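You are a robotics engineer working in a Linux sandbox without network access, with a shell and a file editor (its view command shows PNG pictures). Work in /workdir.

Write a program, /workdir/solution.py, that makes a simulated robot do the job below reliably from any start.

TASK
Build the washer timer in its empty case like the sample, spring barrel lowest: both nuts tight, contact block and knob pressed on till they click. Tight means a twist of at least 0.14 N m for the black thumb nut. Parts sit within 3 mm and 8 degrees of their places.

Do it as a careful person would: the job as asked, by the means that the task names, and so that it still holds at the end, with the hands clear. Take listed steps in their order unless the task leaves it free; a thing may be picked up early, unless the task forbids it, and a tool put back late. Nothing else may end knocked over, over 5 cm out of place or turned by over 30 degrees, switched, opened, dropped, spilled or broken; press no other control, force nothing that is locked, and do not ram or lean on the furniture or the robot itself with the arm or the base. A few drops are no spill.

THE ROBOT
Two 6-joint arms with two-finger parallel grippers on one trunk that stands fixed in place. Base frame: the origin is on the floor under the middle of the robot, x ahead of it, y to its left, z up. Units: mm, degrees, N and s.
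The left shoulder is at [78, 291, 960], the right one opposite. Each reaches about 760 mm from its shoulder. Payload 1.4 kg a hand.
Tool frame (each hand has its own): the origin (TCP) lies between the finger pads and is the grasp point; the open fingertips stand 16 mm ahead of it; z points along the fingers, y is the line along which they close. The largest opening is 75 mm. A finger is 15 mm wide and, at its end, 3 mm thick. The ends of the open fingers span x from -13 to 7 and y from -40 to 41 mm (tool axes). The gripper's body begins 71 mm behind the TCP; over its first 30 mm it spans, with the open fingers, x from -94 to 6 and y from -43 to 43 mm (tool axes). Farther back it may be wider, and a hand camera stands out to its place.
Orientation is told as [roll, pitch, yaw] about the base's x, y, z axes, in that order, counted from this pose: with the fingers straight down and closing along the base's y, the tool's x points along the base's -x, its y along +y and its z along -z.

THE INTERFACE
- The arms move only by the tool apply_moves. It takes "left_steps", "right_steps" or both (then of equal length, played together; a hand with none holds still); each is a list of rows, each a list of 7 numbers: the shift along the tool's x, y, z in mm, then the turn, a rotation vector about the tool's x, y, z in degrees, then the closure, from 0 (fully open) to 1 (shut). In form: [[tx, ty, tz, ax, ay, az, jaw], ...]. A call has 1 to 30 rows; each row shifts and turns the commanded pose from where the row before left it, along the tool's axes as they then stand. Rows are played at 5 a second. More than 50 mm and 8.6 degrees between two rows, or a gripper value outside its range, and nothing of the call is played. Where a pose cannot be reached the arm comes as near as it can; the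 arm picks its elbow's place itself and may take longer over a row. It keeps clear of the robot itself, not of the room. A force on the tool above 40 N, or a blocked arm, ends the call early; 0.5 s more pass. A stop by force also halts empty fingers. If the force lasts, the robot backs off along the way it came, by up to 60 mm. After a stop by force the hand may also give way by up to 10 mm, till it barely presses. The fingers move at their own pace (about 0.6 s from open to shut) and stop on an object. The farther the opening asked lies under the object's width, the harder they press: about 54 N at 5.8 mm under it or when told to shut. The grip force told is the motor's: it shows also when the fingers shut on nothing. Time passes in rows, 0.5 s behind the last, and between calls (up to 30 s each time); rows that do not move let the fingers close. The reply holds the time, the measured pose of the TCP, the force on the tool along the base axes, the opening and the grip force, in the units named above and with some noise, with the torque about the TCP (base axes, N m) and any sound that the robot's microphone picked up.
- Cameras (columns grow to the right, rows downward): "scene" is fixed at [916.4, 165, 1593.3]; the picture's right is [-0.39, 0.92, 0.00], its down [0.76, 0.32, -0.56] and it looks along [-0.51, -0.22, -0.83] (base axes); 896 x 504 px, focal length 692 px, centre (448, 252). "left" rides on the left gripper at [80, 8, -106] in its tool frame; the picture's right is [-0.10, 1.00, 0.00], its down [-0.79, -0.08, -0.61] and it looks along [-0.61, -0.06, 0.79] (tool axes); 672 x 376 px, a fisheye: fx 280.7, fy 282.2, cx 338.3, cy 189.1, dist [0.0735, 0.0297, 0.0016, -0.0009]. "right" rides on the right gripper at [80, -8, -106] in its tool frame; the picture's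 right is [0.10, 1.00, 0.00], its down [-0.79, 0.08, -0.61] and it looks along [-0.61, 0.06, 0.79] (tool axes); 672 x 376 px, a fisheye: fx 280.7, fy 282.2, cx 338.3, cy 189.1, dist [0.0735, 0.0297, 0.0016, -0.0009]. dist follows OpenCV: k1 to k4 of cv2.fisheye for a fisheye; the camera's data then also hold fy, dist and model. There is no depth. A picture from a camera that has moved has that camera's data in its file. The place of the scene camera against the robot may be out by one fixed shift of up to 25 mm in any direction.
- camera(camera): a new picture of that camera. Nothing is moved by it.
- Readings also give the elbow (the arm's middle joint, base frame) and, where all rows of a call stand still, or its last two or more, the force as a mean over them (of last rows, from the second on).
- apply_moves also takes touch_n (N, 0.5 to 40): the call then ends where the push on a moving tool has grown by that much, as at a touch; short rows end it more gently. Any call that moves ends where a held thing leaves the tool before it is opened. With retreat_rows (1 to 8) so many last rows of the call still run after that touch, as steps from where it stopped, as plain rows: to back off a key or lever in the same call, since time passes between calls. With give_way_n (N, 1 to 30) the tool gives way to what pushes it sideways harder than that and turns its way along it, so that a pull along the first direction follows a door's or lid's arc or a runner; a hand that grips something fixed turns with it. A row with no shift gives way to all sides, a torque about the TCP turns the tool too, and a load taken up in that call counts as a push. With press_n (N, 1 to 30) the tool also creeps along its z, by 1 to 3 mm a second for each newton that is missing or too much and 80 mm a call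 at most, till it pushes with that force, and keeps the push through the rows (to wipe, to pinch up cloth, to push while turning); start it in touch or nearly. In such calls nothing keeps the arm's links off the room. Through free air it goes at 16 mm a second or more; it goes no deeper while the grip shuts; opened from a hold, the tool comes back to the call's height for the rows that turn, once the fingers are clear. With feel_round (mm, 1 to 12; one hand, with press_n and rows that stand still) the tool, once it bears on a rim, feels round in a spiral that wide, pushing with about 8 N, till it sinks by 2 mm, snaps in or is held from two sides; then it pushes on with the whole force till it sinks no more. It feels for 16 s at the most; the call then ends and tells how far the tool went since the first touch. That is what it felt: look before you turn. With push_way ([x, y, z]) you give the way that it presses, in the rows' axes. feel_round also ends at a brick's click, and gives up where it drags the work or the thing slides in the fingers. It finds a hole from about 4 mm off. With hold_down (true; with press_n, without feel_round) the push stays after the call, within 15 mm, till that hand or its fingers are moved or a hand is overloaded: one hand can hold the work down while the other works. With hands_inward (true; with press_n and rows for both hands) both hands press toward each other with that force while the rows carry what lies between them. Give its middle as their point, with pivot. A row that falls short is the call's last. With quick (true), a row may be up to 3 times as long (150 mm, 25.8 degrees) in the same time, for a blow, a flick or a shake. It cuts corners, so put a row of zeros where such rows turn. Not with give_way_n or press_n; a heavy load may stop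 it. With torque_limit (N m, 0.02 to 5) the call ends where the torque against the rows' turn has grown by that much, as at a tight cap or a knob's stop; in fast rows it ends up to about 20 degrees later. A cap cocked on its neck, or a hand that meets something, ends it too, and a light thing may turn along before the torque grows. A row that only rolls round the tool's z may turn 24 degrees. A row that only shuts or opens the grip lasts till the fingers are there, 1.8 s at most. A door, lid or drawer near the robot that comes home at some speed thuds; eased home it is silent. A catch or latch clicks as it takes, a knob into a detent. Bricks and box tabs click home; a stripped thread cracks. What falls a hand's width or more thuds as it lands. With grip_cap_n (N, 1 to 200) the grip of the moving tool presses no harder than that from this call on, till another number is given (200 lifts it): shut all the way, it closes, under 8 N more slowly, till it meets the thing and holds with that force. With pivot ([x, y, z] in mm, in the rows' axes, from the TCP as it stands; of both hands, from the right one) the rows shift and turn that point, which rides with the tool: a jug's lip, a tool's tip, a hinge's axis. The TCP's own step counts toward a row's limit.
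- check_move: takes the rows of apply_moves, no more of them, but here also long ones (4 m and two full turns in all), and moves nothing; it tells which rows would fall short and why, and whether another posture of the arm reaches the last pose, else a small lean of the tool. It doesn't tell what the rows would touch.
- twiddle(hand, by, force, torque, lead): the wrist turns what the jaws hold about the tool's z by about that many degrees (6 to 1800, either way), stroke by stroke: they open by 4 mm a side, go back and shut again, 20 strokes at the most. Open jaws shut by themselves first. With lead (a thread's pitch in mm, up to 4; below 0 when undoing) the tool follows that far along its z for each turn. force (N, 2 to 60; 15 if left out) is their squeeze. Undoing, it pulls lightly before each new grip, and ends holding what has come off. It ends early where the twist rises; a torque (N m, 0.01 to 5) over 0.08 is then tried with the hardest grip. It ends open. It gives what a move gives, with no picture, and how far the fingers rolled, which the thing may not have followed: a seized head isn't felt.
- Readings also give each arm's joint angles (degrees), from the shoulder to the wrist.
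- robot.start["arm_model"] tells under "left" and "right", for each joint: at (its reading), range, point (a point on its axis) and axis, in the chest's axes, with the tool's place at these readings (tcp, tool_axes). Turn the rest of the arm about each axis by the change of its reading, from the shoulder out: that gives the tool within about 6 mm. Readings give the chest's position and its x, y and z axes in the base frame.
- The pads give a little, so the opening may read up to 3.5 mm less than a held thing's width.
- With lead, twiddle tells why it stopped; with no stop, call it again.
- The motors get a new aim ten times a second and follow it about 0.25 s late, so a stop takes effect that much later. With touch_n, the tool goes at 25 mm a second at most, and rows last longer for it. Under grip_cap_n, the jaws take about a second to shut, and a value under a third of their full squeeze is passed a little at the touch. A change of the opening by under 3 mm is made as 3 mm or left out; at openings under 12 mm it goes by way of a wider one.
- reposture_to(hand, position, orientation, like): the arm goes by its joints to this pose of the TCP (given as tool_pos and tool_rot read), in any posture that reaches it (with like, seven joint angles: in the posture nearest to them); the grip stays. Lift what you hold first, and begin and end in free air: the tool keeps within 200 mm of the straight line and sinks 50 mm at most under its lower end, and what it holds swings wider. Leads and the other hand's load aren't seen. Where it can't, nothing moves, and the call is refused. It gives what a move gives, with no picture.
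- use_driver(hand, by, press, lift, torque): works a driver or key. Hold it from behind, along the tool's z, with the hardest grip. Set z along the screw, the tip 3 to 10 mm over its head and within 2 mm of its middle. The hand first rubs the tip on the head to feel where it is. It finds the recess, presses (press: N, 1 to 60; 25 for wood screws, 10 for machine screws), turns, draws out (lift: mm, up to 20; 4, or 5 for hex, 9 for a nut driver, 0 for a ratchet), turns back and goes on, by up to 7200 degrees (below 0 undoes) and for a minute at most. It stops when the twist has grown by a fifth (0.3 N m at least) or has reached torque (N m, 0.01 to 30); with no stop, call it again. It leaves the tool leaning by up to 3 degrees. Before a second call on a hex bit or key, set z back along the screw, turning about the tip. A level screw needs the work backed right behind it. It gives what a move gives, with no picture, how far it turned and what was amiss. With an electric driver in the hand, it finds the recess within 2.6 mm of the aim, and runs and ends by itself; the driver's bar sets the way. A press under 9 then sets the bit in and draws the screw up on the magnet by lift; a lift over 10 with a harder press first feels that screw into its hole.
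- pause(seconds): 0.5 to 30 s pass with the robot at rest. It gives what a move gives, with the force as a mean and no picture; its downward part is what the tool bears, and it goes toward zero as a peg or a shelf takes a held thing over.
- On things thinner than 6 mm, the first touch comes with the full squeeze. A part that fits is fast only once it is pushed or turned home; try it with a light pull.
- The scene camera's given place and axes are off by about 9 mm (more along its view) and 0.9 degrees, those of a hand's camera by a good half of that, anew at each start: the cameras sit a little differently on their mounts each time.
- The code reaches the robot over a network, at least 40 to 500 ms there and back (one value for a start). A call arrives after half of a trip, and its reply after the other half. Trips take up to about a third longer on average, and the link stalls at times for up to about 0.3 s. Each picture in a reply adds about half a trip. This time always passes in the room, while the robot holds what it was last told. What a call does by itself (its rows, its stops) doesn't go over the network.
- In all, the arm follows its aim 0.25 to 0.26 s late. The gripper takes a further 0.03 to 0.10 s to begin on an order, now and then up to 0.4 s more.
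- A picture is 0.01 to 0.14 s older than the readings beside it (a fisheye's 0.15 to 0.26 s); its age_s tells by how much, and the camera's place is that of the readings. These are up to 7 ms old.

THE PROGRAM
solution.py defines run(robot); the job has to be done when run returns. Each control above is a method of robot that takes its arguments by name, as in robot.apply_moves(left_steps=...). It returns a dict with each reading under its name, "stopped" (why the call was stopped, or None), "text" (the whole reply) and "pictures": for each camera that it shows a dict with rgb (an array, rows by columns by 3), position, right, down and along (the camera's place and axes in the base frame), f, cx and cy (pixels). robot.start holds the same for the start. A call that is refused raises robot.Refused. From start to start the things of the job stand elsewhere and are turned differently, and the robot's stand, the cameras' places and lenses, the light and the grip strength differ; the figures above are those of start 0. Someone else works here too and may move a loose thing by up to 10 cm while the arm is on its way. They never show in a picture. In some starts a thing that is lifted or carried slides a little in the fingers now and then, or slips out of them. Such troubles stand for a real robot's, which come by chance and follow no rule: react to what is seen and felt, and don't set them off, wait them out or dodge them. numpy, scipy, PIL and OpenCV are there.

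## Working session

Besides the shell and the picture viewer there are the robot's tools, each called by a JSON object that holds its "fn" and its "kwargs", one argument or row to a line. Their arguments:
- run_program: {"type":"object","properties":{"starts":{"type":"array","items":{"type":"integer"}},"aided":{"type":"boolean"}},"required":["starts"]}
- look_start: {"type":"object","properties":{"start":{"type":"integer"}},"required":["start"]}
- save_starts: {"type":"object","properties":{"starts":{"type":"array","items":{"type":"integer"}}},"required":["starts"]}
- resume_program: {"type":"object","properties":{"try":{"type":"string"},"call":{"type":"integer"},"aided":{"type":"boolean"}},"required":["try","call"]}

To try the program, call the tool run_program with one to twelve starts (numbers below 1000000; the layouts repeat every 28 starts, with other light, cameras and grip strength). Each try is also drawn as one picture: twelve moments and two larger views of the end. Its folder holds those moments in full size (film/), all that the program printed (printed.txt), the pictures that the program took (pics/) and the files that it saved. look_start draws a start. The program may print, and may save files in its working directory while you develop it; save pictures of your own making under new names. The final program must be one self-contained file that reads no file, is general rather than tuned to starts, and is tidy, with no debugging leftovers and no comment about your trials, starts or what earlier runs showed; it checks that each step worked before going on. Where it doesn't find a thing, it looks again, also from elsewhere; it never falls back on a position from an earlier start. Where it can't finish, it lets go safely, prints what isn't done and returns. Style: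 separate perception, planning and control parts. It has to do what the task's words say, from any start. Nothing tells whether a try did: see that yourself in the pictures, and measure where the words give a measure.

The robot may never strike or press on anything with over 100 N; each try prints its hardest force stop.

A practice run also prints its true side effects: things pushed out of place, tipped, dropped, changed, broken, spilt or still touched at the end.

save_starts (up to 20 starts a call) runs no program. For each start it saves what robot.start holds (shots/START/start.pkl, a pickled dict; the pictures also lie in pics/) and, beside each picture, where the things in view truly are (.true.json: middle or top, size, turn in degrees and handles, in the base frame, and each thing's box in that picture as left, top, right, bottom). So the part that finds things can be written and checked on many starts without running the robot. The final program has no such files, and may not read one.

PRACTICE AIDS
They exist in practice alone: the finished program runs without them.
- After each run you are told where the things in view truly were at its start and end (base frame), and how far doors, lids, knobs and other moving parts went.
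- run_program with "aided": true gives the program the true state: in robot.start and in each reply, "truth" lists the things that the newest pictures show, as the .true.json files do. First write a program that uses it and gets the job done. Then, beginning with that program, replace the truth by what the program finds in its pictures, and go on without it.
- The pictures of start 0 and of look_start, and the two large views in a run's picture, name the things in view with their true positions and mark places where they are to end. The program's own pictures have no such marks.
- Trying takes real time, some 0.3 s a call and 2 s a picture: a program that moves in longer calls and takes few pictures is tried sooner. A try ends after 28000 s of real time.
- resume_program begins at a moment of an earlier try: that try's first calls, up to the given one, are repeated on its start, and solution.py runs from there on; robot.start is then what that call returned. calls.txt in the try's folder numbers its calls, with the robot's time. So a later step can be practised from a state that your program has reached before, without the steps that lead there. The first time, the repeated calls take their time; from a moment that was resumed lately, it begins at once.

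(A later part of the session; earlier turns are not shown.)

```bash
cd /workdir; cp -r src bak/src_g; wc -l src/*.py; cat src/60_hand.py
```

```text
   224 src/10_geometry.py
   213 src/15_things.py
   251 src/20_tracking.py
   280 src/25_finding.py
   155 src/30_kinematics.py
   319 src/35_planning.py
   247 src/50_arm.py
   427 src/60_hand.py
   211 src/70_job.py
  2327 total
# ======================================================================================
# Control: what a hand can do with the parts
# ======================================================================================

class Lost(Trouble):
    """A part is not where it was thought to be."""


class Moved(Trouble):
    """A part was found somewhere else."""


def squared(held, solid):
    """How a part lies in the hand once the pads have shut on it."""
    across = held[:3, np.abs(held[1, :3]).argmax()]
    axes = Rotation.align_vectors((0, np.sign(across[1]), 0), across)[0].as_matrix()
    held = frame(axes, FINGERTIP - axes @ FINGERTIP) @ held
    return shifted(held, (0, -moved(held, solid.middle)[1], 0))


class Hand:
    """An arm that looks at the parts, takes them and builds them in."""
    PARKED = np.array([-55.0, -5, 95, 70, 90, 0])
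    PECKS = ((0, 0), (0, 0), (-1.5, 0), (1.5, 0), (0, 0), (-3, 0), (3, 0), (0, 1.4), (0, -1.4), (0, 0),
             (1.6, 1.6), (-1.6, -1.6), (1.6, -1.6), (-1.6, 1.6))      # along and across the camera's view
    HARD_TWIST = 0.16   # N m beyond the friction of the joints

    def __init__(self, robot, side, world):
        self.arm, self.world = Arm(robot, side), world
        self.calibrated = False
        self.part = None
        self.held = None        # the part in the tool frame
        self.width = 0.0        # of the part, between the fingers
        self.origin = None      # the pose in which the part was taken

    # -- getting about

    def outline(self):
        """Points over the hand and what it holds, in the tool frame."""
        points = hand_points(max(self.arm.opening, FULL_OPENING * (1 - self.arm.closure)))
        return points if self.part is None else np.vstack([points, moved(self.held, self.part.solid.points[::3])])

    def rise_needed(self):
        """A function that tells for tool poses how much higher the hand has to be to move sideways."""
        relief, points = Relief(self.world.bodies(self.part)), self.outline()
        return lambda tools: relief.rise(moved(tools, points))

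    def rise(self, least=0.0):
        arm = self.arm
        height = max(self.rise_needed()(arm.tool), least)
        out = way_out(arm.model, moved(arm.tool, self.outline()))
        if length(out) > 3:
            goal = shifted(raised(arm.tool, height), out)
            arm.lift(min(height, 15))
            arm.glide(goal)
        elif height > 3:
            arm.lift(height)

    def travel(self, goal, least=0.0):
        """Goes to a clear place over a goal, at least so much higher."""
        self.rise()
        rise = self.rise_needed()
        clear = shifted(goal, way_out(self.arm.model, moved(goal, self.outline())))
        self.arm.swing(self.arm.model.joints_for(raised(clear, max(rise(goal), rise(clear), least))), rise)

    def park(self):
        """Gets out of the other arm's way."""
        if np.abs(self.arm.joints - self.PARKED).max() > 5:
            if self.arm.model is None:
                self.arm.swing(self.PARKED)
            else:
                self.rise()
                self.arm.swing(self.PARKED, self.rise_needed())

    # -- looking

    def fit_view(self, picture, wide):
        """Fits a picture's pose to the case; also tells how surprising the result is."""
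        arm, others = self.arm, self.world.loose_bodies()
        arm.pose_picture(picture)
        doubt = arm.camera_doubt(picture.joints)
        fit = Fit(picture.pose) if wide else fit_camera(picture, doubt, others, (8, 5, 3, 2, 1.5))
        if wide or fit.count > 200 and fit.support < 0.4:
            fit = search_camera(picture, doubt * (1 if wide else 4), others)
        step = step_of(inverse(picture.pose) @ fit.pose)
        return fit, step @ np.linalg.solve(doubt + np.linalg.inv(fit.information + 1e-6 * np.eye(6)), step)

    def look(self, wide=False):
        """Takes a picture and learns from it where the hand is, if it shows the case clearly."""
        arm = self.arm
        if self.part is not None:
            self.part.pose = arm.tool @ self.held
        for _ in range(2):
            picture = arm.snap()
            fit, surprise = self.fit_view(picture, wide)
            if surprise < 60:
                break
            note(f"     cam surprised {fit.support:.2f}/{fit.count} s{surprise:.0f}")  #DBG
        before = arm.miss(HERE)  #DBG
        found = fit.support * fit.count
        if fit.support > 0.4 and found > 25 and (surprise < 12 + found / 5 or found > 300):
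            arm.learn(picture, fit, jolt=max(surprise - 15, 0) / 50)
            picture.fit = fit
        note(f"     cam {'rejected ' * (picture.fit is None)}{fit.support:.2f}/{fit.count} s{surprise:.0f}", before - arm.miss(HERE))  #DBG
        return picture

    def go_to_view(self, target, distance, elevation, swing=0.0):
        view = plan_view(self.arm.model, self.arm.mount, self.world.bodies(), target, distance, elevation, swing)
        if view is None:
            raise Trouble(f"the {self.arm.side} hand finds no place to look from")
        self.travel(view)

    def overview(self):
        """A picture of the table from the posture in which the arm began."""
        self.arm.choose_opening(FULL_OPENING)
        self.arm.swing(self.arm.chain.at)
        picture = self.arm.snap()
        picture.hide_hand(self.arm.mount, picture.opening)
        return picture

    def calibrate(self):
        """Learns the errors of the arm and of its camera's mount from three views of the case."""
        arm, pictures = self.arm, []
        arm.choose_opening(FULL_OPENING)
        for view in ((300, 62, 0), (260, 56, -35), (230, 48, 35)):
            self.go_to_view(np.array([0, -20, FLOOR]), *view)
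            pictures.append(self.look(wide=True))
        mount = fit_mount(pictures, arm.told_mount)
        note("mount", step_of(inverse(arm.told_mount) @ mount.pose), mount.support)  #DBG
        pictures = [picture for picture in pictures if picture.fit is not None]
        if not pictures or mount.support < 0.25:
            raise Trouble(f"the {arm.side} camera does not show the case and the fingers")
        arm.mount, arm.model = mount.pose, ArmModel(arm.chain, arm.model.stand)
        for picture in pictures:
            arm.learn(picture, picture.fit)
        self.world.base, self.calibrated = arm.model.base(), True

    def sight(self, picture, part, expected):
        """The pose of a part that should lie about where it is expected."""
        others, middle = self.world.bodies(part), moved(expected, part.solid.middle)
        close, all_round = ([0], [0]) if part.round else (np.r_[-12:13:3, 168:193:3], np.r_[0:360:4])
        for yaws, reach in ((close, 20), (all_round, 120)):
            score, pose = sight_part(picture, part, turned(expected, yaws), around(middle, reach), others)[0]
            note(f"   sight {score:.2f}", pose[:3, 3] - expected[:3, 3])  #DBG
            fit = self.measure(picture, part, pose)
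            if score * fit.support > 0.15:
                part.pose = fit.pose
                step = step_of(inverse(expected) @ fit.pose)
                if length(step[:3]) < 12 and length(step[3:]) < 12:
                    return fit.pose
                part.pose = self.world.settled(part, fit.pose)
                raise Moved(f"the {part.name} lies elsewhere")
        self.world.false_leads.append((part.name, middle))
        part.pose = None
        raise Lost(f"the {part.name} is not where it was seen")

    def measure(self, picture, part, pose):
        """Fits a part that rests on something at about that pose."""
        arm, rest = self.arm, self.world.settled(part, pose)
        ground = ground_at(moved(pose, part.corners))
        askew = rest[2, 3] < 7 and ground.min() < ground.max()
        ray = unit(moved(pose, part.solid.middle) - picture.pose[:3, 3])
        start = shifted(pose if askew else frame(rest[:3, :3], pose[:3, 3]), ray * (rest - pose)[2, 3] / ray[2])
        sink = np.sqrt(arm.tool[2, :3] @ arm.model.doubt_at(arm.joints)[:3, :3] @ arm.tool[2, :3])
        lean = 7 if askew else 0.5
        doubt = along_own_axes(start, spread((4, 4, sink / 2 + askew), (lean, lean, 0.01 if part.round else 3)))
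        fits = [fit_part(picture, part, start @ frame(origin=(0, along, 0)), doubt, self.world.bodies(part),
                         (6, 4, 3, 2, 1.5)) for along in ((0, -4, 4) if part.kind == "plate" else (0,))]
        fit = max(fits, key=lambda fit: fit.support)
        note(f"   fit {fit.support:.2f}/{fit.count} sink {sink:.1f}", fit.pose[:3, 3] - pose[:3, 3], fit.pose[:3, 3], f"lean {lean_of(fit.pose):.0f}")  #DBG
        return fit

    def look_again(self, part, pose):
        """Measures a part once more after a short move, unless it is hidden."""
        seen = inverse(self.arm.tool) @ pose
        picture = self.look()
        share = share_seen(picture, part, pose, self.world.bodies(part))
        fit = self.measure(picture, part, self.arm.tool @ seen)
        if share < 0.4 or share < 0.8 and fit.support < 0.4:
            note(f"   hidden {share:.2f}")  #DBG
            return pose
        if fit.support < 0.25:
            raise Moved(f"the {part.name} has shifted")
        return fit.pose

    def look_at_held(self):
        """Learns where the hand is and how the part lies in it, which may have slid."""
        self.check_hold()
        picture, part, tool = self.look(), self.part, self.arm.tool
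        to_part = adjoint(inverse(self.held)) @ adjoint(frame(origin=FINGERTIP))
        steady = spread((0.5, 0.3, 0.3), (0.3, 0.5, 0.3))
        slid = spread((1, 0.3, 1), (0.3, 4, 0.3)) + along_own_axes(tool, spread((0, 0, 4), 0))
        fits = [fit_part(picture, part, tool @ self.held, to_part @ doubt @ to_part.T, self.world.bodies(part), reaches)
                for doubt, reaches in ((steady, (3, 2, 1.5)), (slid, (12, 8, 5, 3, 2, 1.5)))]
        fit = fits[bool(fits[1].support > 1.25 * fits[0].support + 0.05)]
        note(f"   held {fits[0].support:.2f},{fits[1].support:.2f}/{fit.count}", step_of(inverse(tool @ self.held) @ fit.pose), "SLID" * (fit is fits[1]))  #DBG
        if fit.support > 0.2:
            self.held = inverse(tool) @ fit.pose

    # -- taking and putting down

    def check_hold(self):
        if not -5.5 < self.arm.opening - self.width < 3:
            raise Lost(f"the {self.part.name} is not between the fingers")

    def widest_opening(self, part, tool, least):
        """How far the fingers can open at a tool pose without coming near other things."""
        openings = np.minimum(least + np.arange(0, 21, 4), FULL_OPENING)
        cramp = Relief(self.world.bodies(part), part).cramp(moved(tool, hand_points(openings)))
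        return openings[np.cumprod(cramp[1:] == 0).sum()]

    def reach_round(self, part, pose, grip):
        """Sets the open fingers down on both sides of a part; returns its pose."""
        arm, lead = self.arm, np.zeros(3)
        for _ in range(4):
            top = moved(pose, part.corners)[:, 2].max()
            hover = np.clip(top + 4 - moved(pose @ grip, FINGERTIP)[2], 10, 22)
            arm.glide(raised(pose @ grip, hover), pace=15)
            pose = self.look_again(part, pose)
            arm.dip(FINGERTIP, moved(pose @ grip, FINGERTIP) + lead + 4 * UP, 5 if part.hub else 4)
            arm.settle(FINGERTIP, moved(pose @ grip, FINGERTIP)[2])
            pose = self.look_again(part, pose)
            ahead, aside, deep = arm.miss(pose @ grip) @ level_axes(arm.tool)
            note(f"  at grip: ahead {ahead:.1f} aside {aside:.1f} deep {deep:.1f} open {arm.opening:.0f}")  #DBG
            if abs(ahead) < (2.8 if part.round else 4) and abs(aside) < 5 and -3 < deep < 6:
                return pose
            lead += 0.6 * level_axes(arm.tool) @ np.clip((ahead, aside, 0), -5, 5)
            arm.lift(hover + 6)
        raise Trouble(f"the fingers do not get round the {part.name}")

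    def inspect(self, part):
        """The pose of a part, seen from a good place close by."""
        self.go_to_view(moved(part.pose, part.solid.middle), 160, 62)
        return self.sight(self.look(), part, part.pose)

    def approach(self, part, expected, tool, opening):
        """Sets the fingers down at a tool pose that is planned for the expected pose of a part; returns its pose."""
        self.arm.choose_opening(opening)
        self.travel(tool, least=50)
        picture = self.look()
        if share_seen(picture, part, expected, self.world.bodies(part)) > 0.85:
            pose = self.sight(picture, part, expected)
        else:
            pose = self.inspect(part)
            self.travel(tool, least=50)
            self.look()
        grip, relief = inverse(expected) @ tool, Relief(self.world.bodies(part), part)
        if length((pose - expected)[:2, 3]) > 4 and np.isinf(relief.cramp(moved(pose @ grip, hand_points(opening)))):
            part.pose = self.world.settled(part, pose)
            raise Moved(f"the {part.name} lies too near to other things for this grip")
        return self.reach_round(part, pose, grip)

    def take(self, part, transfer):
        arm, opening = self.arm, transfer.width + transfer.room
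        tool = above_ground(transfer.start @ transfer.grip, hand_points(opening))
        opening = opening if part.hub else self.widest_opening(part, tool, opening)
        pose = self.approach(part, transfer.start, tool, opening)
        self.held = squared(inverse(arm.tool) @ pose, part.solid)
        self.part, self.width, self.origin = part, transfer.width, transfer.start
        for force in (10, 200):     # a hard first touch can flip a small part
            arm.set_opening(0, grip_cap_n=force)
        note("  shut", arm.opening, arm.reply[arm.side + "_grasp_force"])  #DBG
        self.check_hold()
        self.rise(least=25)

    def pull(self, part, pull):
        arm, expected = self.arm, part.pose
        hook = above_ground(pull.hook, hand_points(pull.opening))
        start = self.approach(part, expected, hook, pull.opening)
        goal = shifted(hook, (start - expected)[:3, 3] * (1, 1, 0) + pull.way + HOOK_GAP * unit(pull.way))
        arm.glide(goal, pace=6, free=False)
        note("  pulled", arm.miss(goal))  #DBG
        part.pose = self.world.settled(part, shifted(start, pull.way))
        self.rise(least=50)
        part.pose = self.world.settled(part, self.inspect(part))

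    def let_go(self, pose):
        """Opens the fingers, leaves the part at a pose, and rises."""
        self.arm.set_opening(self.widest_opening(self.part, self.arm.tool, self.width + 9))
        self.part.pose, self.part = pose, None
        self.rise(least=45)

    def height_over(self, pose):
        return (self.arm.tool @ self.held)[2, 3] - pose[2, 3]

    def lower_to(self, pose):
        """Brings the held part down until it rests at a pose."""
        goal = above_ground(pose @ inverse(self.held), hand_points(self.width))
        if self.height_over(pose) > 14:
            self.arm.glide(raised(goal, 8), free=False)
        self.arm.glide(raised(goal, -2), pace=5, free=False)
        self.check_hold()
        note("  lowered", step_of(inverse(pose) @ self.arm.tool @ self.held))  #DBG

    def put_down(self, pose):
        self.travel(pose @ inverse(self.held), least=35)
        self.look_at_held()
        self.lower_to(pose)
        self.let_go(self.world.settled(self.part, self.arm.tool @ self.held))

    def release(self):
        """Puts back what the hand still holds, and gets clear of the things."""
        if self.part is not None:
            try:
                self.check_hold()
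                self.put_down(self.origin)
            except Lost:
                self.let_go(None)
        self.rise(least=25)

    def set_down_here(self):
        """Lowers what the hand holds until it touches something, and lets it go."""
        if self.part is not None:
            self.arm.glide(raised(self.arm.tool, -self.height_over(HERE)), pace=5, free=False, touch_n=10)
            self.let_go(None)

    # -- building in

    def bring_over(self, seat):
        self.travel(raised(seat, self.part.entry) @ inverse(self.held), least=25)
        self.look_at_held()

    def sinks_in(self, seat):
        """Tells whether the held part, dipped at its entry, goes on down."""
        arm, height = self.arm, self.height_over(seat)
        for _ in range(3):
            if arm.clicked or height < self.part.entry - 2.5:
                break
            arm.deepen(3)
            before, height = height, self.height_over(seat)
            if height > before - 0.7:
                break
        self.check_hold()
        return arm.clicked or height < self.part.entry - 2.5

    def thread_on(self, seat):
        """Gets the held part onto its pin, stud or shaft, or into its pocket, by light dips."""
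        arm, part, lead = self.arm, self.part, np.zeros(3)
        for peck in self.PECKS:
            arm.glide(raised(seat, part.entry + 4.5) @ inverse(self.held), pace=9)
            self.look_at_held()
            note("  hover", step_of(inverse(raised(seat, part.entry)) @ arm.tool @ self.held))  #DBG
            target = seat[:3, 3] + level_axes(arm.tool) @ (*peck, part.entry + 1)
            arm.dip(self.held[:3, 3], target + lead, 8, may_roll=part.round)
            lead += 0.4 * np.clip(target - (arm.tool @ self.held)[:3, 3], -3, 3) * (1, 1, 0)
            went_in = self.sinks_in(seat)
            note("  peck", step_of(inverse(raised(seat, part.entry)) @ arm.tool @ self.held), lead)  #DBG
            if went_in:
                return
            arm.lift(14)
        raise Trouble(f"the {part.name} does not go on")

    def press(self, seat):
        """Pushes the held part down harder and harder until it clicks."""
        arm, point = self.arm, self.held[:3, 3]
        arm.take_command()
        per_newton, rest = arm.load(point, -UP), arm.aim
        for force in np.arange(4.0, 25, 4):
            done = arm.play(rest + np.outer([force - 2, force, force], per_newton))
            note(f"  press {force}", step_of(inverse(seat) @ arm.tool @ self.held), arm.reply[arm.side + "_force"])  #DBG
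            if arm.clicked or not done:
                break
        if done:
            arm.play(rest + np.outer(np.linspace(force, 0, 4)[1:], per_newton))
        note(f"  eased", step_of(inverse(seat) @ arm.tool @ self.held), arm.reply[arm.side + "_force"])  #DBG
        return arm.clicked

    def build_in(self, seat):
        part, self.arm.clicked = self.part, False
        self.thread_on(seat)
        if part.fastening == "click":
            if not self.press(seat):
                raise Trouble(f"the {part.name} does not click")
        elif not part.fastening:
            self.lower_to(seat)
        self.let_go(raised(seat, 4.6 * (part.fastening == "thread")))

    def height_of(self, part):
        """How far a part is seen to stand over its seat; None if it is not seen there."""
        picture, others = self.look(), self.world.bodies(part)
        doubt = spread((0.4, 0.4, 1.5), (1.5, 1.5, 0.3))
        fits = [fit_part(picture, part, raised(part.seat, height), doubt, others, (4, 3, 2, 1.5))
                for height in np.arange(0, part.entry + 1, 2.5)]
        fit = max(fits, key=lambda fit: fit.support * fit.count)
        height = fit.pose[2, 3] - part.seat[2, 3]
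        note(f"  check {fit.support:.2f}/{fit.count} height {height:.1f} lean {lean_of(fit.pose):.0f}", *(f"{f.support:.1f}" for f in fits[:8]))  #DBG
        return height if fit.support > 0.25 and fit.count > 15 else None

    def stroke(self, nut, strokes):
        """Turns a nut by one stroke and goes back; tells the twist at its end, or None if the grip failed."""
        arm, width, axis = self.arm, nut.widths[0], inverse(strokes.grip)[:3, 3]
        arm.dip(axis, nut.seat[:3, 3] + 6 * UP, 6, may_roll=True)
        arm.settle(axis, nut.seat[2, 3])
        arm.set_opening(0)
        m0, w = moved(arm.tool, axis) - nut.seat[:3, 3], arm.opening  #DBG
        arc = arm.model.joints_for(strokes.arc(strokes.first, strokes.last))
        turned_round = -5.5 < arm.opening - width < 3 and arm.follow(arc[1:], free=False, quick=True)
        twist = arm.reply[f"{arm.side}_wrist_torque"][2] if turned_round else None
        note("  stroke", m0, w, moved(arm.tool, axis) - nut.seat[:3, 3], f"at {strokes.heading_of(arm.tool):.0f}", "M", arm.reply[arm.side + "_wrist_torque"], arm.reply[arm.side + "_grasp_force"])  #DBG
        arm.set_opening(width + FINGER_ROOM)
        back = raised(strokes.arc(strokes.heading_of(arm.tool), strokes.first), 18)
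        arm.follow(arm.model.joints_for(np.concatenate([raised(back[:1], -9), back])), quick=True)
        return twist

    def screw_down(self, nut, strokes):
        """Turns a nut until it lies on the plate and the fingers slip on it at their hardest grip."""
        arm, span = self.arm, strokes.first - strokes.last
        arm.choose_opening(nut.widths[0] + FINGER_ROOM)
        self.travel(strokes.tools(strokes.last))
        for heading in (strokes.last, strokes.last + span / 2):
            arm.swing(arm.model.joints_for(raised(strokes.tools(heading), 25)))
            self.look()
        arm.follow(arm.model.joints_for(raised(strokes.arc(strokes.last + span / 2, strokes.first), 18)))
        twists, hard, failed, down_at = [], 0, 0, np.inf
        while failed < 5 and len(twists) * span < 11 * 360:
            if hard > 1 or failed or len(twists) % 5 == 0:
                height = self.height_of(nut)
                down_at = min(down_at, len(twists)) if height is not None and height < 1.1 else np.inf
                if down_at <= len(twists) - (0 if hard > 1 else 2.5 * 360 / span):
                    return self.rise(least=30)
            twist = self.stroke(nut, strokes)
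            failed = failed + 1 if twist is None else 0
            if twist is not None:
                running = np.median(twists) if len(twists) > 3 else 0.1
                hard = hard + 1 if twist > running + self.HARD_TWIST else 0
                twists.append(twist)
        raise Trouble("the thumb nut does not get tight")
```

```bash
cd /workdir; cat src/70_job.py
```

```text
# ======================================================================================
# The job
# ======================================================================================

class Job:
    """Decides what is done next, and by which hand."""
    LOOKOUTS = np.array([(40, 0, 0), (-50, 110, 0), (-50, 230, 0), (-50, 350, 0), (-100, 0, 0), (-70, -100, 0),
                         PLATE_AT])
    VANTAGES = ((230, 0), (200, 35), (280, -35))    # distance, and swing off the line from the shoulder

    def __init__(self, robot):
        self.robot, self.world = robot, World()
        self.hands = {side: Hand(robot, side, self.world) for side in ("left", "right")}
        self.surveys = 0

    # -- the hands

    def models(self):
        return {side: hand.arm.model for side, hand in self.hands.items()}

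    def park(self, but=None):
        for hand in self.hands.values():
            if hand is not but:
                hand.park()

    def ready(self, side):
        """The hand of that side, calibrated, with the other one out of its way."""
        hand = self.hands[side]
        self.park(but=hand)
        if not hand.calibrated:
            hand.calibrate()
        return hand

    def nearest_side(self, point):
        return min(self.hands, key=lambda side: length(self.models()[side].shoulder_at - point))

    def persist(self, attempts, step, *arguments):
        """Repeats a step until it tells that it is through."""
        for _ in range(attempts):
            try:
                for hand in self.hands.values():
                    if hand.part is not None:
                        hand.release()
                if step(*arguments):
                    return True
            except Trouble as trouble:
                print(trouble)
        return False

    def wind_up(self):
        """Leaves the hands empty and clear of the work."""
        for hand in self.hands.values():
            for step in [hand.release, hand.set_down_here] * (hand.part is not None) + [hand.park] * 2:
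                try:
                    step()
                except Trouble as trouble:
                    print(trouble)

    # -- finding things

    def overviews(self):
        """Pictures of the whole table: the scene camera's, then those of the hands."""
        self.park()
        yield Picture(self.robot.camera(camera="scene")["pictures"]["scene"])
        for hand in self.hands.values():
            self.park(but=hand)
            yield hand.overview()

    def find_case(self):
        """Finds the case and tells the arms where they stand."""
        for picture in self.overviews():
            base = find_case(picture)
            picture.pose = base @ picture.told
            to_camera = adjoint(inverse(picture.pose))
            fit = search_camera(picture, to_camera @ spread((4, 4, 20), (1, 1, 1.5)) @ to_camera.T, FURNITURE)
            if fit.support > 0.45:
                self.world.base = base
                for hand in self.hands.values():
                    hand.arm.model = ArmModel(hand.arm.chain, base)
                return True
        return False

    def survey(self, wanted):
        """Looks the whole workplace over with the hands' cameras, each time from other places."""
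        pictures, (distance, swing) = [], self.VANTAGES[self.surveys % len(self.VANTAGES)]
        self.surveys += 1
        for target in sorted(self.LOOKOUTS, key=self.nearest_side):
            hand = self.ready(self.nearest_side(target))
            hand.arm.choose_opening(FULL_OPENING)
            try:
                hand.go_to_view(target, distance, 65, swing)
            except Trouble as trouble:
                print(trouble)
            pictures.append(hand.look())
        self.world.survey(pictures, wanted)
        note("survey", *(f"{p.name[:5]}" + ("?" if p.pose is None else f"{p.pose[:3, 3].round()}{p.score:.2f}") for p in self.world.parts if not p.mounted))  #DBG
        return wanted.pose is not None

    def search(self, part):
        if any(self.survey(part) for _ in self.VANTAGES):
            return
        self.world.false_leads.clear()
        raise Lost(f"the {part.name} is nowhere to be seen")

    def check_seat(self, hand, part):
        """Looks if a part sits where it belongs; one that does not gets the pose in which it is seen."""
        most = 7 if part.fastening == "thread" else 2.2
        height = hand.height_of(part)
        if height is None or height > most:
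            hand.go_to_view(part.seat[:3, 3], 160, 45)
            height = hand.height_of(part)
        part.pose = None if height is None else raised(part.seat, max(height, 0))
        part.mounted = height is not None and height < most and (part.fastening != "click" or hand.arm.clicked)

    # -- moving the parts

    def plan(self, part, failed, later=None):
        """The next move for a part, planned for calibrated arms."""
        if part.pose is None:
            self.search(part)
        while True:
            move = plan_move(part, self.models(), Relief(self.world.bodies(part), part), failed, later)
            fresh = [side for side in ([move.side] if move else self.hands) if not self.hands[side].calibrated]
            if fresh:
                self.ready(fresh[0])
            elif move:
                return move
            else:
                self.ready(self.nearest_side(part.pose[:3, 3])).inspect(part)
                raise Trouble(f"no hand can take the {part.name}")

    def make_move(self, part, move, failed):
        """Carries out a pull or a transfer; one that goes wrong is added to the failed ones."""
        hand, at_seat = self.ready(move.side), False
        if isinstance(move, Pull): note(f"== {part.name} PULL {move.side} {move.cost:.0f}", part.pose[:3, 3], desc(move.hook), move.way)  #DBG
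        else: note(f"== {part.name} {move.side} {move.cost:.0f}", move.start[:3, 3], desc(move.start @ move.grip), move.end[:3, 3], desc(move.end @ move.grip), move.room)  #DBG
        try:
            if isinstance(move, Pull):
                failed.append(move)
                hand.pull(part, move)
            elif move.final:
                hand.take(part, move)
                hand.bring_over(move.end)
                at_seat = True
                hand.build_in(move.end)
            else:
                hand.take(part, move)
                hand.put_down(move.end)
        except Trouble as trouble:
            print(trouble)
            at_seat &= isinstance(trouble, Lost) or hand.part is None
            if isinstance(trouble, Lost):
                part.pose = None
            elif not isinstance(trouble, Moved) and isinstance(move, Transfer):
                failed.append(move)
            hand.release()
        if at_seat:
            self.check_seat(hand, part)

    def move_clear(self, part, failed):
        """Moves a loose part that the parts before it would hem in; tells whether it is clear."""
        later = Relief(self.world.bodies_before(part), part)
        if part.pose is not None and not is_hemmed_in(part, self.models(), later):
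            return True
        self.make_move(part, self.plan(part, failed, later), failed)
        return False

    def tighten(self, nut):
        strokes = plan_strokes(nut, self.models(), Relief(self.world.bodies(nut), nut))
        if strokes is None:
            raise Trouble("no hand can turn the thumb nut")
        hand = self.ready(strokes.side)
        note("strokes", strokes.side, desc(strokes.grip), strokes.first, strokes.last)  #DBG
        try:
            hand.screw_down(nut, strokes)
        except Trouble:
            hand.release()
            self.check_seat(hand, nut)
            raise
        nut.pose = nut.seat

    def advance(self, part, failed):
        """Takes a part one move further; tells whether it is built in for good."""
        if not part.mounted:
            self.make_move(part, self.plan(part, failed), failed)
        if part.mounted and part.fastening == "thread":
            self.tighten(part)
        return part.mounted

    def build(self):
        if self.world.base is None and not self.persist(2, self.find_case):
            return
        for number, part in enumerate(self.world.parts):
            if ONLY == ['survey']: return self.survey(part)  #DBG
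            if part.done or ONLY and not any(name in part.name for name in ONLY): continue  #DBG
            checkpoint(self, part.name)  #DBG
            if part.kind == "plate":
                self.persist(1, self.survey, part)
                for waiting in self.world.parts[number + 1:]:
                    self.persist(7, self.move_clear, waiting, [])
            part.done = self.persist(14, self.advance, part, [])
            if not part.done:
                return


def run(robot):
    job = Job(robot)
    job.build()
    job.wind_up()
    undone = [part.name for part in job.world.parts if not part.done]
    print("not done: " + ", ".join(undone) if undone else "the timer is built")
```

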